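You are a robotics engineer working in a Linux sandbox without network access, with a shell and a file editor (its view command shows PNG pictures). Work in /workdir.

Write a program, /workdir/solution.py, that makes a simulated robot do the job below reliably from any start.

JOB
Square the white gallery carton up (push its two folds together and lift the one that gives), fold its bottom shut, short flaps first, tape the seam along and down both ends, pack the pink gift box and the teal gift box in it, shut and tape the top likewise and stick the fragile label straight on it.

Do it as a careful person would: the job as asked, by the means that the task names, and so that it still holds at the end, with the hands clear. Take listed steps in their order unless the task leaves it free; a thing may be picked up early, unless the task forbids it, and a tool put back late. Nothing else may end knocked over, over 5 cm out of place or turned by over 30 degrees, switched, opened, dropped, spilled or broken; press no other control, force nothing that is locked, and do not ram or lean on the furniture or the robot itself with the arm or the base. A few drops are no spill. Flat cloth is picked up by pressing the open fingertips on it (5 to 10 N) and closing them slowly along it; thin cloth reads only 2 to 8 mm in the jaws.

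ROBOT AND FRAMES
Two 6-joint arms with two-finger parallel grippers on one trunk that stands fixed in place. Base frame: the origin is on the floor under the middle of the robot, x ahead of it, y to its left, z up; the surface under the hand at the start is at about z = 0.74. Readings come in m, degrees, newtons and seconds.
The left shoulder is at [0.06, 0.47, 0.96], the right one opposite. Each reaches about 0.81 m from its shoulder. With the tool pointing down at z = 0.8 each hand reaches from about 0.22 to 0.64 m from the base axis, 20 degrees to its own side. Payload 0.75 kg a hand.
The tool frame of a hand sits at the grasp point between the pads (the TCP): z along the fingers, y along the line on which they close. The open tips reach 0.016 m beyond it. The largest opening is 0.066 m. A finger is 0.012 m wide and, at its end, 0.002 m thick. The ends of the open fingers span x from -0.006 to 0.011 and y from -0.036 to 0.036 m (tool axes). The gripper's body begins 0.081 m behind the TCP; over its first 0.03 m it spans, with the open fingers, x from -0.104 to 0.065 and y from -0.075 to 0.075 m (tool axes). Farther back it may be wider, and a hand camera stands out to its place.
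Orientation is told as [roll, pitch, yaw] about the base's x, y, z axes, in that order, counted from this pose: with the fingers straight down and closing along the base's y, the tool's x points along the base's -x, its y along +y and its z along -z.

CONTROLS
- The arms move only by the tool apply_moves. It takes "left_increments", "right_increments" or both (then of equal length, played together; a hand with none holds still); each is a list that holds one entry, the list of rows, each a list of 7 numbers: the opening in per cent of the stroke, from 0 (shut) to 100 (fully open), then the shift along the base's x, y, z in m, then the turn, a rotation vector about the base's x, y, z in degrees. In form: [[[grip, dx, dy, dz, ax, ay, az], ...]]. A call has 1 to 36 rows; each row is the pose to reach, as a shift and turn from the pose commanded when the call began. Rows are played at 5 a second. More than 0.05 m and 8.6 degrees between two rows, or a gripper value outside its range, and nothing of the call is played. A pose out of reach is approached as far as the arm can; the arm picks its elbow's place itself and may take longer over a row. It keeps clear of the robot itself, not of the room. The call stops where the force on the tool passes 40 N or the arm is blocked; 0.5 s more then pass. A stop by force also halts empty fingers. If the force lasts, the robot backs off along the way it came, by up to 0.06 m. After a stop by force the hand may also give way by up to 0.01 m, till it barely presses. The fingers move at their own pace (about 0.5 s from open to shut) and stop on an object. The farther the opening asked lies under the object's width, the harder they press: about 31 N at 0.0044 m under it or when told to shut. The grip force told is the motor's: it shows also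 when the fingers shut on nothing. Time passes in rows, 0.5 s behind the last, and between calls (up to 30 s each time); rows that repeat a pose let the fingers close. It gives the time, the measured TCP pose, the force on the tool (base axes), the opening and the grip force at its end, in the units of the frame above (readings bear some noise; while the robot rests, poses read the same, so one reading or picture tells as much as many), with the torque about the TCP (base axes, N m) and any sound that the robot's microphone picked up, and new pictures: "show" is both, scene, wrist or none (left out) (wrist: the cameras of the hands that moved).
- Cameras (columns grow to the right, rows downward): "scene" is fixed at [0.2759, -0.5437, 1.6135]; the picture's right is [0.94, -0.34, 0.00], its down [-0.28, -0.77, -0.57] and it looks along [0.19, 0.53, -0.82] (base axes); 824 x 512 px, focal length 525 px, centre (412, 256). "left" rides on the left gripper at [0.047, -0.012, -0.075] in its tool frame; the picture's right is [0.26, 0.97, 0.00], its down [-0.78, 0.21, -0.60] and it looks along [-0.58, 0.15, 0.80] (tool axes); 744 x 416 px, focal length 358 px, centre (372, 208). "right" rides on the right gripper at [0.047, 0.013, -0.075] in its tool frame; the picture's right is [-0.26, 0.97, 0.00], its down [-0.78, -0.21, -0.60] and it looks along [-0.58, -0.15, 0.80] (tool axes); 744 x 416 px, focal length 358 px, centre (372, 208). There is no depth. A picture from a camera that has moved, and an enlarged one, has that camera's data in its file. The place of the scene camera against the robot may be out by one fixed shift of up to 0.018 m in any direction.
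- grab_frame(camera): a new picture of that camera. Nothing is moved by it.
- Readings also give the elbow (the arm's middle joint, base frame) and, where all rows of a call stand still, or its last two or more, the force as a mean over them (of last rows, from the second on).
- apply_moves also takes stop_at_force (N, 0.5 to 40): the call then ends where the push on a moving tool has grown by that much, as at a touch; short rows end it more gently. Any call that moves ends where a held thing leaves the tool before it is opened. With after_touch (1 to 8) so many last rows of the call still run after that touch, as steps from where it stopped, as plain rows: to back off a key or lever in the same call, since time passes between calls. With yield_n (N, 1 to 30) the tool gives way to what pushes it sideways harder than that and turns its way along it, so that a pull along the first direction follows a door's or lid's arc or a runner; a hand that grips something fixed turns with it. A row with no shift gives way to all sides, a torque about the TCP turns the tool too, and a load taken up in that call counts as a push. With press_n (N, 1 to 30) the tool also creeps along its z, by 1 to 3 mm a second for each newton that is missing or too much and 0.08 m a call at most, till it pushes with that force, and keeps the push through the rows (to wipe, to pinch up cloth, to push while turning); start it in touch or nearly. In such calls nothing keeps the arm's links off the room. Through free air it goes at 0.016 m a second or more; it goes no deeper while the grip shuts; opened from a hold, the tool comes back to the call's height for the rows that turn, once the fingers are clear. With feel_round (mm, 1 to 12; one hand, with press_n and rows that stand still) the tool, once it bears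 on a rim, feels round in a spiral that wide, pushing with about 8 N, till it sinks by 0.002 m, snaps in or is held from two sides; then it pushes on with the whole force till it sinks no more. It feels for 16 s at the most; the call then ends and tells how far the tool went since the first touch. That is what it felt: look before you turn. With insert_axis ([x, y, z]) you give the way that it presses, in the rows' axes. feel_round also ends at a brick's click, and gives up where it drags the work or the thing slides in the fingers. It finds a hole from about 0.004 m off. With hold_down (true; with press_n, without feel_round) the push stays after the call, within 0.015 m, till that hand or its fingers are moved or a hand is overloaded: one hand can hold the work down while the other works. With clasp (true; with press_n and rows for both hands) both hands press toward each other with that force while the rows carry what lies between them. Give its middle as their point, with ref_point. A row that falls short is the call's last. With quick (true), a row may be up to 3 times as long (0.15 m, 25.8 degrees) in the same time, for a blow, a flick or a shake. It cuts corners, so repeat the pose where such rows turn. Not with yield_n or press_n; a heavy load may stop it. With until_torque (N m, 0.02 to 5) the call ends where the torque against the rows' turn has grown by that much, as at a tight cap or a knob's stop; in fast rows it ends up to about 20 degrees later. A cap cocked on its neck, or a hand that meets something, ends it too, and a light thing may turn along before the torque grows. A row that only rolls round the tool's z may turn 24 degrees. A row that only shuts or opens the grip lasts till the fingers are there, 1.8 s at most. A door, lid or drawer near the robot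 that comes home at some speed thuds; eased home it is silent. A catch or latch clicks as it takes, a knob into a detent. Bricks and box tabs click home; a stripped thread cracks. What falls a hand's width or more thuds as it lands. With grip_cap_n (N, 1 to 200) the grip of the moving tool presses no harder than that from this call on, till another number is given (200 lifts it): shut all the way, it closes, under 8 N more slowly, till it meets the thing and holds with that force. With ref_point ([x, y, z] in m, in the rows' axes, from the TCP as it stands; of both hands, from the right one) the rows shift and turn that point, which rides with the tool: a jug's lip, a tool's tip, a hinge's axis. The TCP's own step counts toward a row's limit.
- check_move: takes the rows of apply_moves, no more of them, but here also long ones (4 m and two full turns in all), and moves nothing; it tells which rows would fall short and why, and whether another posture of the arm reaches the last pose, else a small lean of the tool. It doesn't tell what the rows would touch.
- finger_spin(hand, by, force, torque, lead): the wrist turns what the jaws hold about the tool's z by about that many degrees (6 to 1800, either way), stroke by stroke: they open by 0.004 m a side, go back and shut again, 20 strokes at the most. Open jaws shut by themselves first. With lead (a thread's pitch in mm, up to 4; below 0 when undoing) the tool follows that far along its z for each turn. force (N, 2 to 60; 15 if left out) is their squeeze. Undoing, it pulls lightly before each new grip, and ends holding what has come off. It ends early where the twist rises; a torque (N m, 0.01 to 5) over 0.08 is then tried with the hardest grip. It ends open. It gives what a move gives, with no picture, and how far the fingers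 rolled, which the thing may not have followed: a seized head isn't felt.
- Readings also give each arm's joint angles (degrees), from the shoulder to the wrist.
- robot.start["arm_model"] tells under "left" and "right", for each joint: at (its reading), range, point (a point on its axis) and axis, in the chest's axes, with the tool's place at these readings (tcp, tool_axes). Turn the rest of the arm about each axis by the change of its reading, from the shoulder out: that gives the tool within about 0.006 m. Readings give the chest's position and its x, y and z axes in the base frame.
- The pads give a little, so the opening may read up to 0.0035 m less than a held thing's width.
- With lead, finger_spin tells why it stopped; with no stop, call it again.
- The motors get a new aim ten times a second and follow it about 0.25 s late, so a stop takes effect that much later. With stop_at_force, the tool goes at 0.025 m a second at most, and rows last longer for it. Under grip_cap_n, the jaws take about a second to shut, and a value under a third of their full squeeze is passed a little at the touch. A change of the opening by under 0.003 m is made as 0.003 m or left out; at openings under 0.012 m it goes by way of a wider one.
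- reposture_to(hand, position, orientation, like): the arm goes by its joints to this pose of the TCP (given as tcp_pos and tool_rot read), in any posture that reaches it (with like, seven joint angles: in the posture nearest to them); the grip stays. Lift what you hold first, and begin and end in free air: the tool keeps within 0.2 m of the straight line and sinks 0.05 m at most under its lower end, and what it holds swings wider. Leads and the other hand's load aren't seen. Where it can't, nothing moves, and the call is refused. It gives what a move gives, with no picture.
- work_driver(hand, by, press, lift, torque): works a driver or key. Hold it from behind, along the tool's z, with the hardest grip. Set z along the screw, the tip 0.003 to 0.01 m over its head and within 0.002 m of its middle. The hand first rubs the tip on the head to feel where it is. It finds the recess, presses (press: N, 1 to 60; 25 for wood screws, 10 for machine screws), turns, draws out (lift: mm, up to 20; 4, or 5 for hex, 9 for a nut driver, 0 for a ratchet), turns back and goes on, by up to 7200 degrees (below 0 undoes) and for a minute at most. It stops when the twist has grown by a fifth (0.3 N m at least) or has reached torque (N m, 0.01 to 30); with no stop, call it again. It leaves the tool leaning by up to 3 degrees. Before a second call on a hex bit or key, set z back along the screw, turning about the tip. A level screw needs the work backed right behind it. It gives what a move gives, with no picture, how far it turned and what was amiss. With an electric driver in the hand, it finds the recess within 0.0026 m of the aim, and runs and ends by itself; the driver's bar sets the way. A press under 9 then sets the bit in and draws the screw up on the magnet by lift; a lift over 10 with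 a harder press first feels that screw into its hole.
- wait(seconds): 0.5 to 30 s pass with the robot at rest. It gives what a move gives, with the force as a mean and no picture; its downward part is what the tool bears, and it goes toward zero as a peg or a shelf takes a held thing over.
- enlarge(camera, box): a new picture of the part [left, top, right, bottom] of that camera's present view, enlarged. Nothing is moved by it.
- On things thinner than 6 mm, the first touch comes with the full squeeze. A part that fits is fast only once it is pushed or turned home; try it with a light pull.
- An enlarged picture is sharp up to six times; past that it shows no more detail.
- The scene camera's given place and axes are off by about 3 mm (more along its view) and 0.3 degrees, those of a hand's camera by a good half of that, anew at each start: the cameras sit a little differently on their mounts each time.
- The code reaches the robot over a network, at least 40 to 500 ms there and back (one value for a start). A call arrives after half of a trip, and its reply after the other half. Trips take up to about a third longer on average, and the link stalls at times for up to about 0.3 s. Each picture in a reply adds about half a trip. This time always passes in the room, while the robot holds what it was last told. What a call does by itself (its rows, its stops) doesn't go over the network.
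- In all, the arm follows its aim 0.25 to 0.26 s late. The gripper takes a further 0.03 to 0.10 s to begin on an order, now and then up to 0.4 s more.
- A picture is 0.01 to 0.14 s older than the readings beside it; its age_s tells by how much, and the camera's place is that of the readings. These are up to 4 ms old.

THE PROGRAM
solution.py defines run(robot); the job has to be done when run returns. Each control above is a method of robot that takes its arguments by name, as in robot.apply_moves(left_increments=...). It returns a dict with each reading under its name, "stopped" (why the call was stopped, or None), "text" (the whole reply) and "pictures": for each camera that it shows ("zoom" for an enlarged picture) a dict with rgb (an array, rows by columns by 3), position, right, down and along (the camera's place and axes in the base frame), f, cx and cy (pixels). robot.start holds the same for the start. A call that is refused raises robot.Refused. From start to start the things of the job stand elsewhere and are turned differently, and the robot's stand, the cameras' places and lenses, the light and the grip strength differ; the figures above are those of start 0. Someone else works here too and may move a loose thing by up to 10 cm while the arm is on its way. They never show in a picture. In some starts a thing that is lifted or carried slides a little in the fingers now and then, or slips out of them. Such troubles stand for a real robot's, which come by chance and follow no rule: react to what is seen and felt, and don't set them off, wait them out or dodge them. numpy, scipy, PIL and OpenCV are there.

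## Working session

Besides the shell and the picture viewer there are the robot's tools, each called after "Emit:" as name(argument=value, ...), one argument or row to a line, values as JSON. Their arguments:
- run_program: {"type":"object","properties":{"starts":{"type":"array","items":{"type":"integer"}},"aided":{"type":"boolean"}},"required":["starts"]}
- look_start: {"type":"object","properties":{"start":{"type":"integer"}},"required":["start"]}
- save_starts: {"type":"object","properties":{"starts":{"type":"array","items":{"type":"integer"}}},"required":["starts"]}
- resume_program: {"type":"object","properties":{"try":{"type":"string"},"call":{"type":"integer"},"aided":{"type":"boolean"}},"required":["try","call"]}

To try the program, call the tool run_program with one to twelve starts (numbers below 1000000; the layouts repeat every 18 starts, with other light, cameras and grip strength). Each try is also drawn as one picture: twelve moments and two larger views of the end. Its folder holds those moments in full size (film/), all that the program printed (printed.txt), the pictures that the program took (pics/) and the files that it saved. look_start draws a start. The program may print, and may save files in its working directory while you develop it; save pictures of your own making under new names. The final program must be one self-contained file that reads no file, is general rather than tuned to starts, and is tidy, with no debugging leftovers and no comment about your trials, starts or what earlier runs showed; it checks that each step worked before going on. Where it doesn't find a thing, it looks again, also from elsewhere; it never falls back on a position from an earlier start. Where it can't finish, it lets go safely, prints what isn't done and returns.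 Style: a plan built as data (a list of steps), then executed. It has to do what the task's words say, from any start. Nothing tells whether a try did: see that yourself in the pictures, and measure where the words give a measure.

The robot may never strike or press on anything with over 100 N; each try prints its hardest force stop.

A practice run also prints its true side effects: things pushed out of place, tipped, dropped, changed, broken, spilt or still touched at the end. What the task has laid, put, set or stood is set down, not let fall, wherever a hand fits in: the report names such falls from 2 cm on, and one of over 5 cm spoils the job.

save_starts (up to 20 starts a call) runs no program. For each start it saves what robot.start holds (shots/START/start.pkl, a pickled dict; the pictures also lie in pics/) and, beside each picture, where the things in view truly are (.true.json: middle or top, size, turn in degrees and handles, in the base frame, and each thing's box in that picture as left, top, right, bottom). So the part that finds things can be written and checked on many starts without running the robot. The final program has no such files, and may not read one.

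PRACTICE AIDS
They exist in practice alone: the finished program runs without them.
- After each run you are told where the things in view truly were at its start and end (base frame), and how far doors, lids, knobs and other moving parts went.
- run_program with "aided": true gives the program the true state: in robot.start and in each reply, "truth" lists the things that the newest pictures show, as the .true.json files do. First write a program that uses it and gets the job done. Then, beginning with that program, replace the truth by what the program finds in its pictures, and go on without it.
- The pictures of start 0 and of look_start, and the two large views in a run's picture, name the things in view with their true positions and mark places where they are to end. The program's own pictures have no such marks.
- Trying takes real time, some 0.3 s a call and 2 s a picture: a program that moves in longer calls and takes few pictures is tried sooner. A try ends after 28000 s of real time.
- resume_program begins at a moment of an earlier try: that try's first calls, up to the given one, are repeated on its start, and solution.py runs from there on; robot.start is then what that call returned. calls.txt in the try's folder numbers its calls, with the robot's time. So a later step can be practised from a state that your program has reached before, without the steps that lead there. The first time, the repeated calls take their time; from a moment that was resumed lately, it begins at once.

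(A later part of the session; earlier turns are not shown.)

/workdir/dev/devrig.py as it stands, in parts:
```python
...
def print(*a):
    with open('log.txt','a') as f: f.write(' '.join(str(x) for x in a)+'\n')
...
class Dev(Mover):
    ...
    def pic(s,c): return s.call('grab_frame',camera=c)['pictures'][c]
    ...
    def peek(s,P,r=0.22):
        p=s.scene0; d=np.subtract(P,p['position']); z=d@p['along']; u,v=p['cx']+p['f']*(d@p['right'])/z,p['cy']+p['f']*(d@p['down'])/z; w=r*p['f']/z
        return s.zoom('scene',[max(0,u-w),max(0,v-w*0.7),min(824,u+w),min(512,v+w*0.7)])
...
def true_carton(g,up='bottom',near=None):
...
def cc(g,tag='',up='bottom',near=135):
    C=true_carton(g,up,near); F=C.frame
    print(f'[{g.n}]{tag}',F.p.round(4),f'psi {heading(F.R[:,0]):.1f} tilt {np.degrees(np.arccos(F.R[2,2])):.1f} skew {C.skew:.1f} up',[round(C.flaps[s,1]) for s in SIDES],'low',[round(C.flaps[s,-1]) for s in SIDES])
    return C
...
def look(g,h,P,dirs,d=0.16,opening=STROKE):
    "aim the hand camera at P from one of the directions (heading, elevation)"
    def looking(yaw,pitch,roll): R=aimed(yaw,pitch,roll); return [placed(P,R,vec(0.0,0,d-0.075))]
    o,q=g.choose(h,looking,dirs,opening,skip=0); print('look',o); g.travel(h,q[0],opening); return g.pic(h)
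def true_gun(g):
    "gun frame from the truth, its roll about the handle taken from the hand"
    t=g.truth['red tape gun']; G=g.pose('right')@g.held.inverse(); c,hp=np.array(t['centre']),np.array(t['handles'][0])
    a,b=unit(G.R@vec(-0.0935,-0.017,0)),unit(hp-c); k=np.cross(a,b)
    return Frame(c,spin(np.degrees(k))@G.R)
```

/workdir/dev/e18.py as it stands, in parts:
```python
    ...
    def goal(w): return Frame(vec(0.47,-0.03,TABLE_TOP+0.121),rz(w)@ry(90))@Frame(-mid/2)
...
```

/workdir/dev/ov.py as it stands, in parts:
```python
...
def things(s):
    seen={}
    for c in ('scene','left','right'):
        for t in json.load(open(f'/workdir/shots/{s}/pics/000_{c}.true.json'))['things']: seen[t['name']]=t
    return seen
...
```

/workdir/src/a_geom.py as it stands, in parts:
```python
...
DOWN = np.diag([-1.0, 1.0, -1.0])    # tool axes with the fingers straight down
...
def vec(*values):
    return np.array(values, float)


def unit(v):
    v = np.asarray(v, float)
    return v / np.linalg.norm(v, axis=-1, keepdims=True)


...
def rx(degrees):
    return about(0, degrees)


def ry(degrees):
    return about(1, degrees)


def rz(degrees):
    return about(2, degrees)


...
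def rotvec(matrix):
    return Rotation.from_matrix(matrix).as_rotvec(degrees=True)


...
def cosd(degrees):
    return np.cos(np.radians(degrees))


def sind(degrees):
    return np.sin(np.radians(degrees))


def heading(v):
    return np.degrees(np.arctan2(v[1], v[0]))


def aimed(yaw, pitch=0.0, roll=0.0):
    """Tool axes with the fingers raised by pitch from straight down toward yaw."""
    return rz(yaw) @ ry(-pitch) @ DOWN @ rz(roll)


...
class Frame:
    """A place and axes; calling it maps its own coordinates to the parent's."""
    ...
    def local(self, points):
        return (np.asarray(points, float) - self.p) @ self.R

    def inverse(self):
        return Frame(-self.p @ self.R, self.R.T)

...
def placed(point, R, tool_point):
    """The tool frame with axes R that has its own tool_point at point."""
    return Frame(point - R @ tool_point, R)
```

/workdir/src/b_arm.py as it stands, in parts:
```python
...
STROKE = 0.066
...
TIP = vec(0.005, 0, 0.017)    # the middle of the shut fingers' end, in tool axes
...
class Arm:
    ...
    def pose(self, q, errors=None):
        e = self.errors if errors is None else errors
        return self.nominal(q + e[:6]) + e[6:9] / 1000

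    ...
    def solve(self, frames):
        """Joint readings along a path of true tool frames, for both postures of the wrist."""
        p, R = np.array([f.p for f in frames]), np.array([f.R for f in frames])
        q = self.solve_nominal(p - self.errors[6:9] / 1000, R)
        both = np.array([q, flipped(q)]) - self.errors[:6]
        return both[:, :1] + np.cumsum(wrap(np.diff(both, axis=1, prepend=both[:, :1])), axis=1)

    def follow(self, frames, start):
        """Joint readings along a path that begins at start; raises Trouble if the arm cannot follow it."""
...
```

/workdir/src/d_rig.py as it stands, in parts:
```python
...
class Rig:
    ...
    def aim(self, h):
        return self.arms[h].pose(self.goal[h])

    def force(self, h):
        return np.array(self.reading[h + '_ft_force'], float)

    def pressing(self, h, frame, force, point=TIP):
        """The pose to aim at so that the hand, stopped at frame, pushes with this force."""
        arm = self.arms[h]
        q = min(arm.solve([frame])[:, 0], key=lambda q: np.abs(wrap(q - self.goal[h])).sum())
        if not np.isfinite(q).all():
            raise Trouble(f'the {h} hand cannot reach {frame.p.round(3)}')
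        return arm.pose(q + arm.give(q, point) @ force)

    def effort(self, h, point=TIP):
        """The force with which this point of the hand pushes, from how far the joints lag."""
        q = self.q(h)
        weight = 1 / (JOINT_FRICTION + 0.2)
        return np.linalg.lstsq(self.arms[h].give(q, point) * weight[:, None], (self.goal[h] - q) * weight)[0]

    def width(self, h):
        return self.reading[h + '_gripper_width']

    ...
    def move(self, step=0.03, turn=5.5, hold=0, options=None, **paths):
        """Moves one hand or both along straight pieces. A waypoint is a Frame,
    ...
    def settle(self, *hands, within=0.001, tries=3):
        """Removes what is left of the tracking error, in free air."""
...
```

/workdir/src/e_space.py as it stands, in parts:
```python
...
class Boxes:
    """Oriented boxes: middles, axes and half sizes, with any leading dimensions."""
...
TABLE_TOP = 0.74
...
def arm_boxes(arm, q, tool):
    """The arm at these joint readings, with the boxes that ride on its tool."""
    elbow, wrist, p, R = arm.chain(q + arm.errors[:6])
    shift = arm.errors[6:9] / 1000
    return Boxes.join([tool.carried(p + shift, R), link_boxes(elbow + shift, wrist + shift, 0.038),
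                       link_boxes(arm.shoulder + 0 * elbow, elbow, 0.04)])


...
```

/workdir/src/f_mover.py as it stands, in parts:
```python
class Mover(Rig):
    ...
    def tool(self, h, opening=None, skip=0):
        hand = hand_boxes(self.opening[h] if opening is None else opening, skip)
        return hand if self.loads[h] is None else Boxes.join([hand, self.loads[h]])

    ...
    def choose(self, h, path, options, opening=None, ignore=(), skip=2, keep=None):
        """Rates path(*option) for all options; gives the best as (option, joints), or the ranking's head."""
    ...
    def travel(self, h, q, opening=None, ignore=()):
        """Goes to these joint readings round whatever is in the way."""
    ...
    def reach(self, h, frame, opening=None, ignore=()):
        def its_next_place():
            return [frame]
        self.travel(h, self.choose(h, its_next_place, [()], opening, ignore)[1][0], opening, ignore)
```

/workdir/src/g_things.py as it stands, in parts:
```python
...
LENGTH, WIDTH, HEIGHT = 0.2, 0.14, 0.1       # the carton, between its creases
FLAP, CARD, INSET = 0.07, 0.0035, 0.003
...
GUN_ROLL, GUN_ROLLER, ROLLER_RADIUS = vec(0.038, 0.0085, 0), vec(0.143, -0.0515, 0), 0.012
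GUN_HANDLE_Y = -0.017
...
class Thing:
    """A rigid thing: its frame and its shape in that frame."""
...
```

```bash
cd /workdir; dev/see 2 2 0.7 | cut -c1-220
```

```text
[137] [ 0.4112 -0.1509  0.861 ] psi 129.7 tilt 0.0 skew -2.1 up [90, 90, 90, 90] low [0, 2, 0, 0]
138 wall 0 roller [-118.    2.   10.] twist [ 0. -0.  0.] shift [-55. -16.  -0.] eff [ 0.2 -0.7  0.8] 0.0218 20.0
139 wall 3 roller [-114.    2.   17.] twist [ 0.  -0.1  0.7] shift [-55. -17.  -0.] eff [ 2.1 -0.7 -0.3] 0.0219 20.1
TEXT 140 ['heard: rip']
140 wall 6 roller [-114.    3.   17.] twist [ 0.  -0.2  2.3] shift [-55. -17.   0.] eff [ 4.  -0.5  0.4] 0.022 20.2
TEXT 141 ['heard: rip']
141 wall 9 roller [-114.    3.   11.] twist [ 0.1 -0.6  6.3] shift [-54. -17.   0.] eff [4.7 0.8 1.1] 0.0232 20.3
142 wall 12 roller [-115.    3.   11.] twist [ 0.1 -0.5  7. ] shift [-54. -17.   0.] eff [7.2 1.4 1.9] 0.0236 20.1
143 wall 15 roller [-115.    9.    5.] twist [ 0.4 -2.1 11.1] shift [-54. -15.  -0.] eff [6.3 1.5 3.1] 0.026 20.5
144 wall 18 roller [-111.   14.    6.] twist [ 0.6 -3.5 13.4] shift [-54. -14.  -1.] eff [5.7 1.2 3.5] 0.0283 20.3
145 wall 21 roller [-112.   17.    6.] twist [ 0.7 -4.1 15.2] shift [-54. -13.  -0.] eff [6.9 0.4 4.1] 0.0295 19.4
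146 wall 10 roller [-113.   23.    1.] twist [ 0.9 -4.9 11.4] shift [-53. -15.   2.] eff [-0.1 -2.   0.5] 0.0261 20.2
147 wall 0 roller [-131.    8.  -12.] twist [-0.1  0.3  7.7] shift [-51. -16.   3.] eff [-0.9 -2.7  0.4] 0.024 19.8
148 free roller [-70.   5.  96.] twist [-0.1  0.7  7.1] shift [-51. -16.   4.] eff [ 0.4 -1.6 -0.4] 0.0239 20.5
149 free roller [-60.   4.  65.] twist [-0.1  0.4  5.5] shift [-50. -16.   4.] eff [ 0.1 -1.4 -1.2] 0.0235 20.0
150 top 0 roller [-42.   3.  65.] twist [-0.1  0.4 -0.3] shift [-49. -17.   4.] eff [-0.1 -1.7 -2.9] 0.0218 20.1
TEXT 151 ['heard: snap, rip']
151 top 3 roller [-44.   4.  64.] twist [-0.2  1.  -2. ] shift [-49. -17.   5.] eff [ 0.4 -1.4 -5.2] 0.0221 20.1
152 top 6 roller [-45.   6.  63.] twist [-0.1  0.4 -3.1] shift [-48. -17.   4.] eff [-0.1 -1.  -6.6] 0.0224 19.8
153 top 9 roller [-46.   7.  63.] twist [-0.2  1.  -5.2] shift [-48. -17.   5.] eff [-0.2 -0.7 -7.2] 0.0229 19.8
154 top 12 roller [-45.  10.  63.] twist [-0.1  0.5 -6.4] shift [-48. -18.   5.] eff [-0.9 -0.7 -8.8] 0.0235 19.7
155 top 15 roller [-45.  23.  66.] twist [ 0.5 -2.6 -8.5] shift [-48. -19.   7.] eff [ -1.   -0.7 -10.5] 0.0246 20.5
TEXT 156 ['heard: snap']
156 top 18 roller [-45.  29.  67.] twist [  0.7  -3.8 -10. ] shift [-48. -21.   8.] eff [ -0.8   0.2 -11.7] 0.0259 20.3
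TEXT 157 ['heard: rip']
157 top 0 roller [-40.   4.  64.] twist [-0.3  1.4 -1.4] shift [-47. -18.   7.] eff [ 0.5 -0.7 -1.5] 0.022 20.1
158 free roller [-45.   7. 109.] twist [-0.2  1.  -0.4] shift [-46. -18.   7.] eff [-0.3 -0.   1.3] 0.0218 19.9
end call 160
```

```bash
cd /workdir
cat > dev/e37.py <<'E'
def experiment(g):
    C=cc(g); F=g.F; top=0.0545
    def gun(x,z,lean): return F@placed(vec(x,0,z),ry(lean)@np.column_stack([-Z,-X,Y]),GUN_ROLLER)@g.held
    def pr(x,z,lean,fx,fz): return g.pressing('right',gun(x,z,lean),F.R@vec(fx,0,fz),g.held.local(GUN_ROLLER))-F.R@Y*0.003
    def show(tag):
        D=true_carton(g,near=135); G=true_gun(g); rp=g.held.local(GUN_ROLLER); N=g.pose('right')@g.held.inverse()
        print(g.n,tag,'carton',(F.local(D.frame.p)*1000).round(),round(heading(D.frame.R[:,0]),1),'roller',(F.local(G(GUN_ROLLER))*1000).round(),'twist',rotvec(N.R.T@G.R).round(1),'eff',(g.effort('right',rp)@F.R).round(1),g.width('right'))
    x1=0.1155; L=next(l for l in range(75,40,-3) if np.isfinite(g.arms['right'].solve([pr(x1,0.05,l,-8,0),pr(x1,0.0,l,-8,0),gun(x1,0.05,l)])).all()); print('L',L)
    rest=[gun(0.085,0.065,30),gun(0.1,0.065,40),gun(x1,0.05,L),gun(x1,0,L),gun(x1,0,35)]
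    q=g.arms['right'].follow([g.aim('right')]+rest,g.goal['right'])[1:]
    swept=arm_boxes(g.arms['right'],q,g.tool('right')); g.things['swept']=Thing(Frame(vec(0,0,0)),Boxes(swept.middle.reshape(-1,3),swept.axes.reshape(-1,3,3),swept.half.reshape(-1,3)))
    T=g.pose('left'); g.move(left=[T+Z*0.005,T+Z*0.03+F.R@X*0.02],step=0.01)
    def steady(x,y,yaw,p,s,z=0): return placed(F(x,y,top+z),F.R@aimed(yaw,p,s),TIP)
    def steadying(*o): return [steady(*o,0.03),steady(*o),steady(*o,-0.02)+Z*0.0199]
    R=g.choose('left',steadying,[(x,y,yaw,p,s) for y in (-0.015,-0.03) for x in (0,-0.025) for yaw in (100,115,130,145) for p in (45,60) for s in (0,180,90,-90)],0.0,ignore=('carton','right'),keep=3); print([(round(r[0],2),r[1]) for r in R])
    o,q=R[0][1:3]; del g.things['swept']
    def waiting(d,z): return [steady(*o,z)+F.R@Y*-d]
    _,qw=g.choose('left',waiting,[(d,z) for d in (0.04,0.06,0.08) for z in (0.03,0.06)],0.0); g.travel('left',qw[0],0.0); show('left away')
    g.move(right=[pr(0.04,0.065,25,0,-4),pr(0.085,0.065,30,0,-4)],step=0.006,turn=3); show('top end')
    g.move(left=[steady(*o,0.02),steady(*o,0.005)],step=0.01); g.move(left=g.pressing('left',steady(*o),-Z*14),step=0.005,hold=1); show('steady'); print(g.effort('left').round(1))
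    g.move(right=pr(0.1015,0.065,38,0,-4),step=0.006,turn=3)
    for a in (30,60,90):
        g.move(right=[pr(0.1015+0.014*sind(b),0.051+0.014*cosd(b),38+(L-38)*b/90,-8*sind(b),-4*cosd(b)) for b in (a-20,a-10,a)],step=0.004,turn=3); show(f'corner {a}')
    for z in (0.033,0.016,-0.002): g.move(right=pr(x1,z,L,-8,0),step=0.004); show('down')
    g.move(right=pr(x1,0,L,-2,0),step=0.004)
    for l in (50,42,35,28): g.move(right=pr(x1,0,l,-2,0),step=0.004,turn=3); show(f'lean {l}')
    g.move(right=[gun(x1+0.03,0,30),gun(x1+0.03,0.12,20)],step=0.01); show('away')
    T=g.pose('left'); g.move(left=[T+Z*0.005,T+Z*0.06],step=0.01)
    look(g,'left',F(0.1,0,0.0),[(y,p,r) for y in (-40,-60,-20) for p in (40,50) for r in (0,180)],d=0.25) if 0 else 0
    g.reach('left',Frame(vec(0.33,0.25,1.0),DOWN))
    T=g.gun0.frame@Frame(vec(-0.055,GUN_HANDLE_Y,0.0),aimed(0,35,180))
    g.reach('right',T+Z*0.1); g.move(right=T+Z*0.001,step=0.008,hold=2)
    g.move(right=STROKE,hold=2); g.move(right=T-T.R[:,2]*0.07); g.loads['right']=None; g.things['gun']=g.gun0; g.pic('right'); print(g.truth['red tape gun'],g.gun0.frame.p,heading(g.gun0.frame.R[:,0]))
    look(g,'left',F(0.1,0,0.02),[(y,p,r) for y in (-40,-60,-20) for p in (60,50) for r in (0,180)]); g.peek(F.p+Z*0.05); cc(g)
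E
V=v dev/mk dev/e37.py 060 148 2>&1 | cut -c1-200 | grep -v roller
```

```text
dry ok
[148] [ 0.4112 -0.1509  0.861 ] psi 129.7 tilt 0.0 skew -2.1 up [90, 90, 90, 90] low [0, 2, 0, 0]
L 75
[(np.float64(0.23), (0, -0.03, 130, 60, -90)), (np.float64(0.01), (0, -0.03, 130, 60, 180))]
[-0.4  1.2  1.1]
{'name': 'red tape gun', 'centre': [0.408, -0.146, 1.076], 'size': [0.307, 0.125, 0.058], 'yaw': -51.0, 'tilt': 90, 'foot_top_z': [0.91, 1.242], 'handles': [[0.377, -0.107, 1.156]]} [ 0.503 -0.453  0.
look (-40, 60, 0)
[177] [ 0.4112 -0.1509  0.861 ] psi 129.7 tilt 0.0 skew -2.1 up [90, 90, 90, 90] low [0, 2, 0, 0]
end call 177
```

Emit:
resume_program(
  try="060_start6",
  call=148,
  aided=true,
)

```text
start 6: the program ran to its end; ended at 481 s after 29 calls; force stops 0; side effects: none; picture: runs/064_start6/film.png
truly, at the start (base frame, m): white gallery carton middle [0.47, -0.02, 0.742], turned -90.0 degrees; pink gift box middle [0.379, 0.22, 0.757], turned -93.0 degrees; white gallery carton inside top [0.425, -0.02, 0.813], turned -90.0 degrees; teal gift box middle [0.473, 0.229, 0.757], turned -105.0 degrees; fragile label middle [0.585, 0.26, 0.815], turned -93.0 degrees; white gallery carton front bottom flap middle [0.384, -0.02, 0.742], turned to 0.0 degrees (shut 90.0, open 0.0); white gallery carton left bottom flap middle [0.388, 0.01, 0.748], turned to 0.0 degrees (shut 90.0, open 0.0); white gallery carton back bottom flap middle [0.384, -0.16, 0.751], turned to 0.0 degrees (shut 90.0, open 0.0); label feeder middle [0.611, 0.259, 0.777], turned -93.0 degrees; white gallery carton right bottom flap middle [0.388, -0.19, 0.744], turned to -0.0 degrees (shut 90.0, open 0.0); white gallery carton left wall middle [0.47, 0.01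, 0.748], turned to 2.0 degrees (shut 90.0, open 0.0); white gallery carton back wall middle [0.47, -0.16, 0.751], turned to 178.0 degrees (shut 90.0, open 0.0); white gallery carton right wall middle [0.47, -0.19, 0.744], turned to 2.0 degrees (shut 90.0, open 0.0); white gallery carton left top flap middle [0.552, 0.01, 0.748], turned to 0.0 degrees (shut 90.0, open 0.0); white gallery carton front top flap middle [0.556, -0.02, 0.742], turned to 0.0 degrees (shut 90.0, open 0.0); white gallery carton back top flap middle [0.556, -0.16, 0.751], turned to 0.0 degrees (shut 90.0, open 0.0)
truly, at the end (base frame, m): white gallery carton middle [0.468, -0.107, 0.861], turned 130.0 degrees; pink gift box middle [0.379, 0.22, 0.757], turned -93.0 degrees; white gallery carton inside top [0.412, -0.153, 0.906], turned 130.0 degrees; teal gift box middle [0.473, 0.229, 0.757], turned -105.0 degrees; fragile label middle [0.585, 0.26, 0.815], turned -93.0 degrees; white gallery carton right wall middle [0.346, -0.073, 0.861], turned to 87.9 degrees (shut 90.0, open 0.0); white gallery carton right bottom flap middle [0.368, -0.101, 0.908], turned to 90.2 degrees (shut 90.0, open 0.0); red tape gun middle [0.519, -0.46, 0.769], turned 9.0 degrees; white gallery carton back bottom flap middle [0.382, -0.172, 0.912], turned to 90.3 degrees (shut 90.0, open 0.0); white gallery carton front bottom flap middle [0.44, -0.13, 0.912], turned to 90.4 degrees (shut 90.0, open 0.0); white gallery carton back wall middle [0.354, -0.195, 0.861], turned to 92.1 degrees (shut 90.0, open 0.0); white gallery carton back top flap middle [0.355, -0.194, 0.775], turned to 1.9 degrees (shut 90.0, open 0.0); white gallery carton left bottom flap middle [0.454, -0.201, 0.908], turned to 90.1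 degrees (shut 90.0, open 0.0); white gallery carton left wall middle [0.476, -0.23, 0.861], turned to 87.9 degrees (shut 90.0, open 0.0); white gallery carton left top flap middle [0.476, -0.23, 0.779], turned to 0.0 degrees (shut 90.0, open 0.0)
truly, parts that move: white gallery carton front bottom flap turns from 90 (shut) to 0 (open) degrees: 0 at the start, 0 to 90.4 on the way, 90.4 at the end; white gallery carton left bottom flap turns from 90 (shut) to 0 (open) degrees: 0 at the start, 0 to 90.1 on the way, 90.1 at the end; white gallery carton back bottom flap turns from 90 (shut) to 0 (open) degrees: 0 at the start, 0 to 90.3 on the way, 90.3 at the end; white gallery carton right bottom flap turns from 90 (shut) to 0 (open) degrees: -0 at the start, -0 to 90.2 on the way, 90.2 at the end; white gallery carton left wall turns from 90 (shut) to 0 (open) degrees: 2 at the start, 2 to 87.9 on the way, 87.9 at the end; white gallery carton back wall turns from 90 (shut) to 0 (open) degrees: 178 at the start, 92.1 to 178 on the way, 92.1 at the end; white gallery carton right wall turns from 90 (shut) to 0 (open) degrees: 2 at the start, 2 to 87.9 on the way, 87.9 at the end; white gallery carton left top flap turns from 90 (shut) to 0 (open) degrees: 0 at the start, 0 to 0 on the way, 0 at the end
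```

```bash
cd /workdir; dev/see 2 2 0.7 | cut -c1-220
```

```text
[148] [ 0.4112 -0.1509  0.861 ] psi 129.7 tilt 0.0 skew -2.1 up [90, 90, 90, 90] low [0, 2, 0, 0]
L 75
[(np.float64(0.23), (0, -0.03, 130, 60, -90)), (np.float64(0.01), (0, -0.03, 130, 60, 180))]
150 left away carton [0. 0. 0.] 129.7 roller [ 3.  0. 63.] twist [ 0.1 -0.4  0.9] eff [ 0.5  1.  -2.5] 0.0219
TEXT 151 ['heard: rip, rip']
151 top end carton [0. 0. 0.] 129.7 roller [79.  1. 63.] twist [ 0.1 -0.4  1.1] eff [0.8 1.3 0.3] 0.0219
153 steady carton [0. 0. 0.] 129.7 roller [80.  1. 63.] twist [ 0.1 -0.3  1.1] eff [ 0.3  0.9 -0.6] 0.0219
[ -0.1   0.6 -10.4]
TEXT 154 ['heard: rip']
155 corner 30 carton [0. 0. 0.] 129.7 roller [95.  3. 63.] twist [ 0.1 -0.3  1.6] eff [-0.  -1.2  1.6] 0.0219
156 corner 60 carton [0. 0. 0.] 129.7 roller [94.  1. 63.] twist [ 0.  -0.2  1.1] eff [ 0.7 -1.   2.2] 0.0219
157 corner 90 carton [0. 0. 0.] 129.7 roller [94.  1. 64.] twist [ 0.  -0.3  1.7] eff [ 0.2 -1.6 -0.6] 0.022
158 down carton [0. 0. 0.] 129.7 roller [93.  2. 63.] twist [ 0.1 -0.4  4.3] eff [-0.1 -4.7 -4.7] 0.0226
159 down carton [0. 0. 0.] 129.7 roller [87. -1. 63.] twist [ 0.1 -0.5  8. ] eff [ 0.  -3.1 -6.1] 0.0245
160 down carton [0. 0. 0.] 129.7 roller [82.  6. 64.] twist [ 0.4 -2.3 12.5] eff [ 0.4 -3.7 -5.5] 0.0274
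162 lean 50 carton [0. 0. 0.] 129.7 roller [68.  8. 62.] twist [ 0.6 -3.3 13.9] eff [ 0.4 -5.1 -8.1] 0.0287
163 lean 42 carton [0. 0. 0.] 129.7 roller [60.  6. 62.] twist [ 0.7 -3.6 14.6] eff [  0.4  -5.7 -10.4] 0.0291
164 lean 35 carton [0. 0. 0.] 129.7 roller [52.  7. 62.] twist [ 0.8 -4.4 15.3] eff [  0.4  -5.9 -12.3] 0.03
165 lean 28 carton [0. 0. 0.] 129.7 roller [43.  7. 61.] twist [ 0.9 -4.8 16.5] eff [ -0.2  -6.2 -15.9] 0.0311
TEXT 166 ['heard: snap']
166 away carton [ 1.  1. -1.] 129.7 roller [163.  26. 106.] twist [ 0.5 -2.8 -4.1] eff [-1.3 -1.2  4.3] 0.0223
{'name': 'red tape gun', 'centre': [0.519, -0.46, 0.769], 'size': [0.307, 0.125, 0.058], 'yaw': 9.0, 'tilt': 0, 'foot_top_z': [0.74, 0.798], 'handles': [[0.429, -0.491, 0.769]]} [ 0.503 -0.453  0.769] 10.0
look (-40, 60, 0)
[177] [ 0.4112 -0.1509  0.861 ] psi 129.7 tilt 0.0 skew -2.1 up [90, 90, 90, 90] low [0, 2, 0, 0]
end call 177
```

View /workdir/pics/m.png

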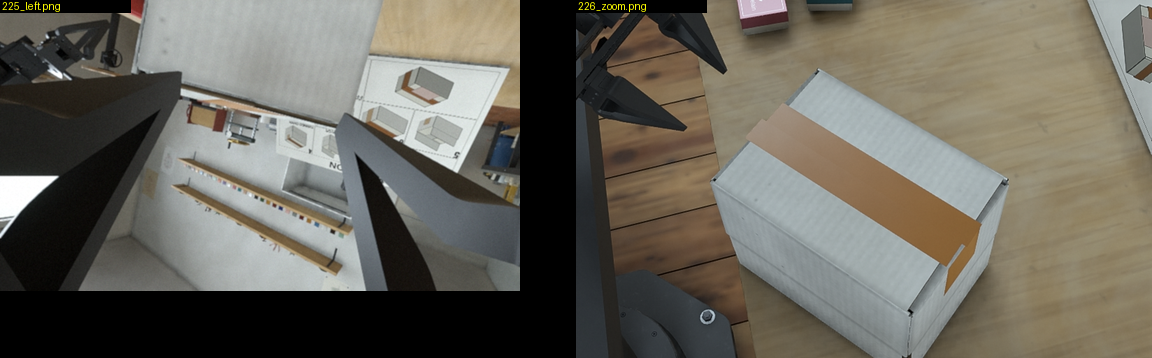

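```bash
cd /workdir
cat > dev/e38.py <<'E'
def experiment(g):
    C=cc(g); F=C.frame; zc=-0.01; a=F(0,0,zc)
    g.reach('left',Frame(vec(0.3,0.2,1.02),DOWN))
    goal=Frame(vec(0.42,-0.1,TABLE_TOP+0.053),rz(130)@rx(180)); b=goal(0,0,zc); psi0=heading(F.R[:,0])
    def carton(t,way):
        "t: 0..1 lift, 1..2 turn, 2..3 lower"
        s=np.clip(t-1,0,1); z=np.interp(t,[0,1,2,3],[a[2],0.895,0.895,b[2]+0.001])
        return placed(np.r_[(a+(b-a)*s)[:2],z],rz(psi0+(130-psi0)*s)@rx(180*s*way),vec(0,0,zc)),s
    ts=np.r_[0,0.5,np.linspace(1,2,19),2.25,2.5,2.75,3]
    x=LENGTH/2+CARD
    def driver(t,way,roll,out=0):
        K,s=carton(t,way); p=np.interp(s,[0,0.5,1],[58,90,122]); R=K.R@aimed(180,p,roll)
        return placed(K(x+out+0.0045*abs(cosd(p)),0,zc),R,TIP)
    def pivot(t,way,yaw,roll,out=0):
        K,s=carton(t,way); return placed(K(-x-out-0.003,0,zc),aimed(heading(K.R[:,0])+yaw,60,roll),TIP)
    def turning(way,roll): return [driver(0,way,roll,0.03)]+[driver(t,way,roll) for t in ts]+[driver(3,way,roll,0.04)]
    (way,roll),ql=g.choose('left',turning,[(w,r) for w in (1,-1) for r in (0,180)],STROKE,ignore=('carton','right')); print(way,roll,ql[::6].round().tolist())
    def bearing(yaw,r): return [pivot(0,way,yaw,r,0.03)]+[pivot(t,way,yaw,r) for t in ts]
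    o,qr=g.choose('right',bearing,[(y,r) for y in (0,-15,-30) for r in (0,180)],0.0,ignore=('carton','left')); print(o,qr[::8].round().tolist())
    g.travel('left',ql[0],STROKE); g.travel('right',qr[0],0.0)
    g.move(left=driver(0,way,roll,0.004),right=pivot(0,way,*o,0.004),step=0.008); g.settle('left','right'); cc(g)
    def L(t,f=8): return g.pressing('left',driver(t,way,roll),carton(t,way)[0].R@X*-f)
    def Rr(t,f=8): return g.pressing('right',pivot(t,way,*o),carton(t,way)[0].R@X*f)
    def show(t):
        D=true_carton(g,near=135); K=carton(t,way)[0]; print(g.n,t,(K.local(D.frame.p)*1000).round(),rotvec(K.R.T@D.frame.R).round(1),g.effort('left').round(1),g.effort('right').round(1))
    g.move(left=[L(0,0),L(0)],right=[Rr(0,0),Rr(0)],step=0.004,hold=2); show(0)
    for part in (ts[1:3],ts[3:7],ts[7:12],ts[12:17],ts[17:21],ts[21:]):
        g.move(left=[L(t) for t in part],right=[Rr(t) for t in part],step=0.008,turn=5); show(part[-1])
        if part[-1]==ts[11]: g.peek(a)
    g.move(left=[L(3,0),driver(3,way,roll,0.04)],right=[Rr(3,0),pivot(3,way,*o,0.04)],step=0.005); show(3); g.peek(b); cc(g,up='top')
E
V=v dev/mk dev/e38.py 064 177 2>&1 | cut -c1-200 | head
```

```text
dry ok
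[177] [ 0.4112 -0.1509  0.861 ] psi 129.7 tilt 0.0 skew -2.1 up [90, 90, 90, 90] low [0, 2, 0, 0]
1 0 [[67.0, 29.0, 108.0, 50.0, -19.0, -36.0], [60.0, 29.0, 110.0, 2.0, -29.0, 32.0], [64.0, 38.0, 113.0, 20.0, -62.0, 82.0], [68.0, 29.0, 112.0, 51.0, -40.0, 119.0], [62.0, 32.0, 113.0, 30.0, -23.0, 1
(-15, 0) [[6.0, 48.0, 74.0, 52.0, 90.0, -127.0], [10.0, 41.0, 77.0, 54.0, 88.0, -122.0], [13.0, 43.0, 74.0, 55.0, 88.0, -119.0], [14.0, 51.0, 72.0, 56.0, 83.0, -125.0]]
[185] [ 0.4112 -0.1509  0.861 ] psi 129.7 tilt 0.0 skew -2.1 up [90, 90, 90, 90] low [0, 2, 0, 0]
186 0 [0. 0. 0.] [0. 0. 0.] [  5.7  -9.5 -11.1] [ 0.8  0.4 -1.8]
187 1.0 [  0.   0. -44.] [0. 0. 0.] [  7.4 -12.6 -10.4] [ 2.   2.1 -2.8]
188 1.2222222222222223 [ -7. -15. -42.] [-40.   -0.   -0.1] [ 4.4 -6.7 -3.2] [-0.4 -0.1 -0.9]
189 1.5 [-17. -34. -30.] [-90.   -0.1  -0.1] [ 0.9 -0.9 -1.9] [-0.3 -0.1 -0.9]
191 1.7777777777777777 [-26. -45.  -4.] [-140.    -0.3   -0.1] [ 1.4 -2.2 -3.3] [-0.3 -0.1 -1. ]
```

Emit:
resume_program(
  try="064_start6",
  call=177,
  aided=true,
)

```text
start 6: the program ran to its end; ended at 527 s after 17 calls; force stops 0; side effects: none; picture: runs/065_start6/film.png
truly, at the start (base frame, m): white gallery carton middle [0.47, -0.02, 0.742], turned -90.0 degrees; pink gift box middle [0.379, 0.22, 0.757], turned -93.0 degrees; white gallery carton inside top [0.425, -0.02, 0.813], turned -90.0 degrees; teal gift box middle [0.473, 0.229, 0.757], turned -105.0 degrees; fragile label middle [0.585, 0.26, 0.815], turned -93.0 degrees; white gallery carton front bottom flap middle [0.384, -0.02, 0.742], turned to 0.0 degrees (shut 90.0, open 0.0); white gallery carton left bottom flap middle [0.388, 0.01, 0.748], turned to 0.0 degrees (shut 90.0, open 0.0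); white gallery carton back bottom flap middle [0.384, -0.16, 0.751], turned to 0.0 degrees (shut 90.0, open 0.0); label feeder middle [0.611, 0.259, 0.777], turned -93.0 degrees; white gallery carton right bottom flap middle [0.388, -0.19, 0.744], turned to -0.0 degrees (shut 90.0, open 0.0); white gallery carton left wall middle [0.47, 0.01, 0.748], turned to 2.0 degrees (shut 90.0, open 0.0); white gallery carton back wall middle [0.47, -0.16, 0.751], turned to 178.0 degrees (shut 90.0, open 0.0); white gallery carton right wall middle [0.47, -0.19, 0.744], turned to 2.0 degrees (shut 90.0, open 0.0); white gallery carton left top flap middle [0.552, 0.01, 0.748], turned to 0.0 degrees (shut 90.0, open 0.0); white gallery carton front top flap middle [0.556, -0.02, 0.742], turned to 0.0 degrees (shut 90.0, open 0.0); white gallery carton back top flap middle [0.556, -0.16, 0.751], turned to 0.0 degrees (shut 90.0, open 0.0)
truly, at the end (base frame, m): white gallery carton middle [0.422, -0.091, 0.861], turned 142.0 degrees; pink gift box middle [0.379, 0.22, 0.757], turned -93.0 degrees; white gallery carton inside top [0.378, -0.147, 0.906], turned 142.0 degrees; teal gift box middle [0.473, 0.229, 0.757], turned -105.0 degrees; fragile label middle [0.585, 0.26, 0.815], turned -93.0 degrees; white gallery carton left top flap middle [0.456, -0.208, 0.779], turned to -0.0 degrees (shut 90.0, open 0.0); white gallery carton left wall middle [0.456, -0.208, 0.861], turned to 87.9 degrees (shut 90.0, open 0.0); white gallery carton right wall middle [0.295, -0.084, 0.861], turned to 87.9 degrees (shut 90.0, open 0.0); white gallery carton left bottom flap middle [0.429, -0.185, 0.908], turned to 90.0 degrees (shut 90.0, open 0.0); white gallery carton front top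 flap middle [0.422, -0.091, 0.775], turned to 0.1 degrees (shut 90.0, open 0.0); white gallery carton right bottom flap middle [0.323, -0.106, 0.908], turned to 90.0 degrees (shut 90.0, open 0.0); white gallery carton front bottom flap middle [0.4, -0.119, 0.912], turned to 90.3 degrees (shut 90.0, open 0.0); white gallery carton back top flap middle [0.331, -0.201, 0.775], turned to 1.2 degrees (shut 90.0, open 0.0); white gallery carton back wall middle [0.33, -0.201, 0.861], turned to 92.1 degrees (shut 90.0, open 0.0); white gallery carton back bottom flap middle [0.352, -0.173, 0.912], turned to 90.3 degrees (shut 90.0, open 0.0); red tape gun middle [0.519, -0.46, 0.769], turned 9.0 degrees
truly, parts that move: white gallery carton front bottom flap turns from 90 (shut) to 0 (open) degrees: 0 at the start, 0 to 90.4 on the way, 90.3 at the end; white gallery carton left bottom flap turns from 90 (shut) to 0 (open) degrees: 0 at the start, 0 to 90.1 on the way, 90 at the end; white gallery carton back bottom flap turns from 90 (shut) to 0 (open) degrees: 0 at the start, 0 to 90.3 on the way, 90.3 at the end; white gallery carton right bottom flap turns from 90 (shut) to 0 (open) degrees: -0 at the start, -0 to 90.2 on the way, 90 at the end; white gallery carton left wall turns from 90 (shut) to 0 (open) degrees: 2 at the start, 2 to 87.9 on the way, 87.9 at the end; white gallery carton back wall turns from 90 (shut) to 0 (open) degrees: 178 at the start, 92.1 to 178 on the way, 92.1 at the end; white gallery carton right wall turns from 90 (shut) to 0 (open) degrees: 2 at the start, 2 to 87.9 on the way, 87.9 at the end; white gallery carton left top flap turns from 90 (shut) to 0 (open) degrees: 0 at the start, 0 to 0 on the way, -0 at the end
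```

```bash
cd /workdir; dev/see 2 2 0.7 | cut -c1-220
```

```text
[177] [ 0.4112 -0.1509  0.861 ] psi 129.7 tilt 0.0 skew -2.1 up [90, 90, 90, 90] low [0, 2, 0, 0]
1 0 [[67.0, 29.0, 108.0, 50.0, -19.0, -36.0], [60.0, 29.0, 110.0, 2.0, -29.0, 32.0], [64.0, 38.0, 113.0, 20.0, -62.0, 82.0], [68.0, 29.0, 112.0, 51.0, -40.0, 119.0], [62.0, 32.0, 113.0, 30.0, -23.0, 162.0]]
(-15, 0) [[6.0, 48.0, 74.0, 52.0, 90.0, -127.0], [10.0, 41.0, 77.0, 54.0, 88.0, -122.0], [13.0, 43.0, 74.0, 55.0, 88.0, -119.0], [14.0, 51.0, 72.0, 56.0, 83.0, -125.0]]
[184] [ 0.4112 -0.1509  0.861 ] psi 129.7 tilt 0.0 skew -2.1 up [90, 90, 90, 90] low [0, 2, 0, 0]
185 0 [-2.  1.  0.] [-0.8 -0.6  1.6] [ 11.1 -17.8  -6.2] [-6.1  7.4 -1.3]
186 1.0 [ -1.   1. -45.] [-0.5 -0.   2. ] [ 2.7 -2.2 -0.8] [-5.5  6.5  1.4]
187 1.2222222222222223 [  3. -13. -42.] [-41.4  -1.1  -6.7] [ 4.3 -6.3 -0.5] [-4.3  6.5 -1.9]
188 1.5 [ -3. -20. -30.] [-89.6   8.   -6.4] [-1.3  2.2 -1.4] [-4.6  6.9 -3.2]
190 1.7777777777777777 [ -2. -38. -16.] [-134.8   15.8   -1.1] [ 2.6  0.5 -1.5] [-4.4  4.7 -3. ]
191 2.0 [ -5. -63.  35.] [170.3 -17.7  -1.4] [ 5.5 -4.  -2.8] [-4.7  5.3 -2.3]
192 3.0 [ -5. -63. -57.] [170.8 -19.7  -1.4] [-0.1  6.9  5.6] [-4.3  4.7 -2.4]
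193 3 [ -7. -62. -56.] [170.4 -18.4  -1.4] [-5.2  9.9  5.6] [1.4 0.4 1.6]
[194] [ 0.3767 -0.1455  0.8502] psi 142.3 tilt 171.3 skew 2.1 up [0, 0, 0, 1] low [90, 90, 90, 90]
end call 194
```

View /workdir/pics/m.png

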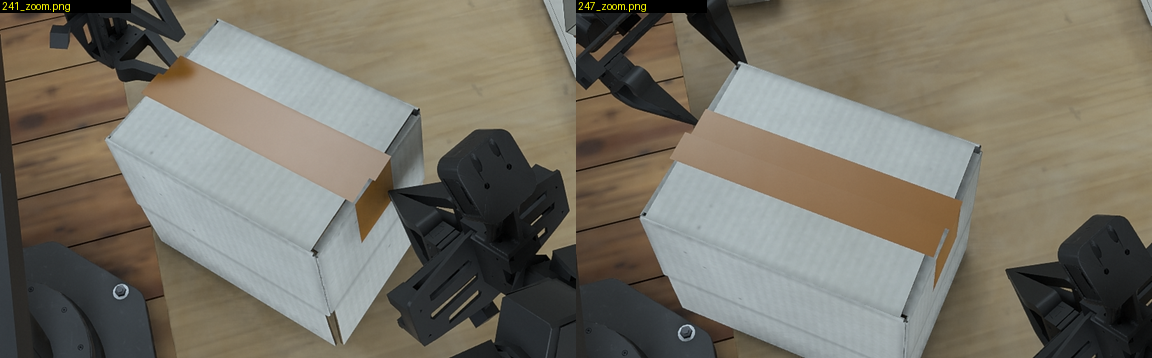

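```bash
cd /workdir
cat > dev/e39.py <<'E'
def experiment(g):
    C=cc(g); F=C.frame; zc=-0.01; x=LENGTH/2+CARD
    def tip(h,p,op,out=0,dz=0,yaw=0):
        s=1 if h=='left' else -1
        return placed(F(s*(x+out+0.0045*abs(cosd(p))),0,zc+dz),F.R@aimed(90+90*s+yaw,p,0),TIP),op
    def P(h,p,op,f,dz=0): return g.pressing(h,tip(h,p,op,0,dz)[0],F.R@X*(-f if h=='left' else f)),op
    g.move(left=tip('left',60,STROKE,0.02,0.0),right=tip('right',60,0,0.02,0.0))
    for p,opl,opr,f in ((60,STROKE,0,16),(88,STROKE,0,8),(88,STROKE,0,16),(88,0,0,12),(88,0.03,0.03,12)):
        O={'left':opl,'right':opr}
        g.move(**{h:tip(h,p,O[h],0.01,0.0) for h in O},step=0.01); g.move(**{h:tip(h,p,O[h],0.004) for h in O},step=0.01); g.settle('left','right')
        g.move(**{h:[P(h,p,O[h],0),P(h,p,O[h],f)] for h in O},step=0.004,hold=1); z0=[g.pose(h)(TIP)[2] for h in O]
        g.move(**{h:P(h,p,O[h],f,0.025) for h in O},step=0.004,hold=2); D=true_carton(g,near=135)
        print(g.n,p,opl,opr,f,'carton',(F.local(D.frame.p)*1000).round(),rotvec(F.R.T@D.frame.R).round(1),'tips',[round(1000*(g.pose(h)(TIP)[2]-z)) for h,z in zip(O,z0)],(g.effort('right')@F.R).round(1),(g.force('right')@F.R).round(),(g.force('left')@F.R).round())
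        if p==88 and f==16: g.peek(F.p)
        g.move(**{h:P(h,p,O[h],f,0.0) for h in O},step=0.004); g.move(**{h:[P(h,p,O[h],0),tip(h,p,O[h],0.01)] for h in O},step=0.005); F=true_carton(g,near=135).frame
E
V=v dev/mk dev/e39.py 065 184 2>&1 | cut -c1-200 | head
```

```text
dry ok
[184] [ 0.4112 -0.1509  0.861 ] psi 129.7 tilt 0.0 skew -2.1 up [90, 90, 90, 90] low [0, 2, 0, 0]
192 60 0.066 0 16 carton [0. 0. 0.] [0. 0. 0.] tips [21, 39] [ 0.1 -0.3 -2.1] [-1.  0.  3.] [-1.  1.  2.]
TROUBLE the right hand cannot reach [ 0.495 -0.251  0.857] (joints [   8.   70.   48.   69.  118. -124.]) [10]
end call 194
```

```bash
cd /workdir; cat > dev/e39.py <<'E'
def experiment(g):
    C=cc(g); F=C.frame
    g.move(right=g.aim('right')+F.R@vec(-0.03,0,0.1))
    c=vec(0.53,-0.34,TABLE_TOP); d=unit(vec(-0.27,0.96,0)); g.things.pop('gun')
    for op,pitch,roll,side in ((0,0,0,0),(0,8,0,0),(0,30,0,0),(0,30,90,0),(STROKE,0,0,0),(STROKE,30,0,0),(STROKE,30,90,1),(0.03,8,90,1)):
        R=aimed(16,pitch,roll); pts=np.array([vec(x,y*(op/2+0.001),0.017) for x in (0.0005,0.01) for y in (1,-1)]); low=pts[np.argmin(pts@R[2])]
        at=lambda s,z=0: placed(c+d*s+Z*z,R,low)
        g.reach('right',at(0,0.04),op); g.move(right=at(0,0.004),step=0.01); g.settle('right')
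        P=lambda s:g.pressing('right',at(s),-Z*10,low)
        g.move(right=P(0),step=0.004,hold=1); out=[]
        for s in (0.03,-0.015):
            g.move(right=P(s),step=0.004); out.append(((g.aim('right')(low)-g.pose('right')(low))@d*1000).round(1)); out.append(g.effort('right',low).round(1)[2])
        print(op,pitch,roll,out,'z',g.pose('right')(low)[2].round(4))
        g.move(right=[P(-0.005),at(-0.005,0.04)],step=0.01)
    print(np.linalg.norm((g.pressing('right',at(0),d*1.0,low)(low)-at(0)(low))*1000),'mm/N')
E
V=v dev/mk dev/e39.py 065 184 2>&1 | cut -c1-200 | head
```

```text
dry ok
[184] [ 0.4112 -0.1509  0.861 ] psi 129.7 tilt 0.0 skew -2.1 up [90, 90, 90, 90] low [0, 2, 0, 0]
0 0 0 [np.float64(-0.6), np.float64(-2.0), np.float64(1.3), np.float64(-8.2)] z 0.7381
0 8 0 [np.float64(0.4), np.float64(-2.7), np.float64(1.3), np.float64(-9.7)] z 0.7379
0 30 0 [np.float64(0.4), np.float64(-1.6), np.float64(1.4), np.float64(-9.5)] z 0.7318
0 30 90 [np.float64(0.4), np.float64(-1.4), np.float64(1.3), np.float64(-10.3)] z 0.7322
0.066 0 0 [np.float64(-0.3), np.float64(-6.8), np.float64(1.2), np.float64(-1.9)] z 0.7273
0.066 30 0 [np.float64(-1.2), np.float64(-7.2), np.float64(-0.3), np.float64(-2.4)] z 0.7254
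0.066 30 90 [np.float64(-0.3), np.float64(-2.0), np.float64(0.9), np.float64(-5.7)] z 0.7289
0.03 8 90 [np.float64(-0.1), np.float64(-2.8), np.float64(1.0), np.float64(-4.9)] z 0.731
```

Emit:
resume_program(
  try="065_start6",
  call=184,
  aided=true,
)

```text
start 6: the program ran to its end; ended at 631 s after 68 calls; force stops 0; side effects: none; picture: runs/066_start6/film.png
truly, at the start (base frame, m): white gallery carton middle [0.47, -0.02, 0.742], turned -90.0 degrees; pink gift box middle [0.379, 0.22, 0.757], turned -93.0 degrees; white gallery carton inside top [0.425, -0.02, 0.813], turned -90.0 degrees; teal gift box middle [0.473, 0.229, 0.757], turned -105.0 degrees; fragile label middle [0.585, 0.26, 0.815], turned -93.0 degrees; white gallery carton front bottom flap middle [0.384, -0.02, 0.742], turned to 0.0 degrees (shut 90.0, open 0.0); white gallery carton left bottom flap middle [0.388, 0.01, 0.748], turned to 0.0 degrees (shut 90.0, open 0.0); white gallery carton back bottom flap middle [0.384, -0.16, 0.751], turned to 0.0 degrees (shut 90.0, open 0.0); label feeder middle [0.611, 0.259, 0.777], turned -93.0 degrees; white gallery carton right bottom flap middle [0.388, -0.19, 0.744], turned to -0.0 degrees (shut 90.0, open 0.0); white gallery carton left wall middle [0.47, 0.01, 0.748], turned to 2.0 degrees (shut 90.0, open 0.0); white gallery carton back wall middle [0.47, -0.16, 0.751], turned to 178.0 degrees (shut 90.0, open 0.0); white gallery carton right wall middle [0.47, -0.19, 0.744], turned to 2.0 degrees (shut 90.0, open 0.0); white gallery carton left top flap middle [0.552, 0.01, 0.748], turned to 0.0 degrees (shut 90.0, open 0.0); white gallery carton front top flap middle [0.556, -0.02, 0.742], turned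 to 0.0 degrees (shut 90.0, open 0.0); white gallery carton back top flap middle [0.556, -0.16, 0.751], turned to 0.0 degrees (shut 90.0, open 0.0)
truly, at the end (base frame, m): white gallery carton middle [0.468, -0.107, 0.861], turned 130.0 degrees; pink gift box middle [0.379, 0.22, 0.757], turned -93.0 degrees; white gallery carton inside top [0.412, -0.153, 0.906], turned 130.0 degrees; teal gift box middle [0.473, 0.229, 0.757], turned -105.0 degrees; fragile label middle [0.585, 0.26, 0.815], turned -93.0 degrees; white gallery carton right wall middle [0.346, -0.073, 0.861], turned to 87.9 degrees (shut 90.0, open 0.0); white gallery carton right bottom flap middle [0.368, -0.101, 0.908], turned to 90.2 degrees (shut 90.0, open 0.0); white gallery carton left top flap middle [0.476, -0.23, 0.779], turned to 0.0 degrees (shut 90.0, open 0.0); white gallery carton back bottom flap middle [0.382, -0.172, 0.912], turned to 90.3 degrees (shut 90.0, open 0.0); white gallery carton back wall middle [0.354, -0.195, 0.861], turned to 92.1 degrees (shut 90.0, open 0.0); white gallery carton front bottom flap middle [0.44, -0.13, 0.912], turned to 90.4 degrees (shut 90.0, open 0.0); white gallery carton left wall middle [0.476, -0.23, 0.861], turned to 87.9 degrees (shut 90.0, open 0.0); red tape gun middle [0.531, -0.49, 0.769], turned -1.0 degrees; white gallery carton back top flap middle [0.355, -0.194, 0.775], turned to 1.9 degrees (shut 90.0, open 0.0); white gallery carton left bottom flap middle [0.454, -0.201, 0.908], turned to 90.1 degrees (shut 90.0, open 0.0); carton leaflet middle [0.84, -0.116, 0.873], turned -96.0 degrees
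truly, parts that move: white gallery carton front bottom flap turns from 90 (shut) to 0 (open) degrees: 0 at the start, 0 to 90.4 on the way, 90.4 at the end; white gallery carton left bottom flap turns from 90 (shut) to 0 (open) degrees: 0 at the start, 0 to 90.1 on the way, 90.1 at the end; white gallery carton back bottom flap turns from 90 (shut) to 0 (open) degrees: 0 at the start, 0 to 90.3 on the way, 90.3 at the end; white gallery carton right bottom flap turns from 90 (shut) to 0 (open) degrees: -0 at the start, -0 to 90.2 on the way, 90.2 at the end; white gallery carton left wall turns from 90 (shut) to 0 (open) degrees: 2 at the start, 2 to 87.9 on the way, 87.9 at the end; white gallery carton back wall turns from 90 (shut) to 0 (open) degrees: 178 at the start, 92.1 to 178 on the way, 92.1 at the end; white gallery carton right wall turns from 90 (shut) to 0 (open) degrees: 2 at the start, 2 to 87.9 on the way, 87.9 at the end; white gallery carton left top flap turns from 90 (shut) to 0 (open) degrees: 0 at the start, 0 to 0 on the way, 0 at the end
```

```bash
cd /workdir; cat $(dev/last)/log.txt | sed 's/np.float64//g' | cut -c1-220
```

```text
[184] [ 0.4112 -0.1509  0.861 ] psi 129.7 tilt 0.0 skew -2.1 up [90, 90, 90, 90] low [0, 2, 0, 0]
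0 0 0 [(28.7), (-12.4), (-15.3), (-8.1)] z 0.7393
0 8 0 [(28.7), (-11.3), (-14.5), (-8.9)] z 0.7392
0 30 0 [(27.6), (-7.7), (-8.6), (-10.0)] z 0.7391
0 30 90 [(26.7), (-10.3), (-8.7), (-11.5)] z 0.7394
0.066 0 0 [(2.5), (-9.6), (-27.9), (-6.9)] z 0.7406
0.066 30 0 [(3.4), (-9.2), (-26.7), (-7.8)] z 0.7393
0.066 30 90 [(28.5), (-13.8), (-14.3), (-15.7)] z 0.7401
0.03 8 90 [(30.1), (-12.2), (-14.9), (-9.7)] z 0.7395
2.2085687437764006 mm/N
end call 252
```

```bash
cd /workdir; cat > dev/e39.py <<'E'
def experiment(g):
    C=cc(g); F=C.frame; top=0.0545
    g.move(right=g.aim('right')+F.R@vec(-0.03,0,0.1),left=g.aim('left')+F.R@vec(0.03,0,0.1))
    hold=lambda z:placed(F(0.06,0,top+z),F.R@aimed(180,55,0),TIP)
    g.reach('left',hold(0.03),STROKE); g.move(left=g.pressing('left',hold(0),-Z*20),step=0.005)
    d=F.R@X
    for op,pitch,roll,y in ((0,0,0,0.04),(0,8,0,0.04),(0,30,0,0.04),(0,30,90,0.04),(STROKE,0,0,0),(STROKE,30,0,0),(STROKE,8,90,0.04),(STROKE,-20,90,0.045)):
        R=F.R@aimed(-90 if roll or not op else -180 if 0 else 0,abs(pitch),roll); pts=np.array([vec(x,s*(op/2+0.001),0.017) for x in (0.0005,0.01) for s in (1,-1)]); low=pts[np.argmin(pts@R[2])]
        if pitch<0: low=pts[np.argmax(pts@R[2])]; y=0.05
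        elif op and roll: y=0.0
        at=lambda s,z=0: placed(F(-0.07+s,y,top+z),R,low)
        try: g.reach('right',at(0,0.04),op)
        except Trouble as e: print(e); continue
        g.move(right=at(0,0.004),step=0.01); g.settle('right')
        P=lambda s:g.pressing('right',at(s),-Z*8,low)
        g.move(right=P(0),step=0.004,hold=1); out=[]
        for s in (0.025,-0.015):
            g.move(right=P(s),step=0.004); out.append(((g.aim('right')(low)-g.pose('right')(low))@d*1000).round(1)); out.append(g.effort('right',low).round(1)[2])
        print(op,pitch,roll,out,'z',F.local(g.pose('right')(low)).round(4),F.local(true_carton(g,near=135).frame.p).round(4))
        g.move(right=[P(-0.005),at(-0.005,0.04)],step=0.01)
    print(np.linalg.norm((g.pressing('right',at(0),d*1.0,low)(low)-at(0)(low))*1000),'mm/N')
E
V=v dev/mk dev/e39.py 065 184 2>&1 | sed 's/np.float64//g'| cut -c1-200 | head -12
```

```text
dry ok
[184] [ 0.4112 -0.1509  0.861 ] psi 129.7 tilt 0.0 skew -2.1 up [90, 90, 90, 90] low [0, 2, 0, 0]
0 0 0 [(-0.0), (-10.8), (1.5), (-2.6)] z [-0.086   0.0427  0.0473] [0. 0. 0.]
0 8 0 [(0.6), (-11.3), (0.7), (-2.3)] z [-0.0851  0.043   0.0457] [0. 0. 0.]
0 30 0 [(-0.1), (-9.1), (0.5), (-2.6)] z [-0.0843  0.0453  0.0435] [0. 0. 0.]
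0 30 90 [(0.3), (-9.8), (0.9), (-3.0)] z [-0.0846  0.0456  0.0436] [0. 0. 0.]
0.066 0 0 [(-0.6), (-7.1), (1.1), (-2.6)] z [-0.0856  0.0022  0.0455] [0. 0. 0.]
0.066 30 0 [(-1.5), (-4.5), (0.8), (-1.5)] z [-0.0876  0.0019  0.0443] [0. 0. 0.]
0.066 8 90 [(-0.5), (-3.1), (0.3), (-2.4)] z [-0.0849  0.0029  0.0443] [0. 0. 0.]
0.066 -20 90 [(-0.3), (-2.5), (0.4), (-1.3)] z [-0.0842  0.0558  0.0419] [0. 0. 0.]
1.6514181438070827 mm/N
end call 255
```

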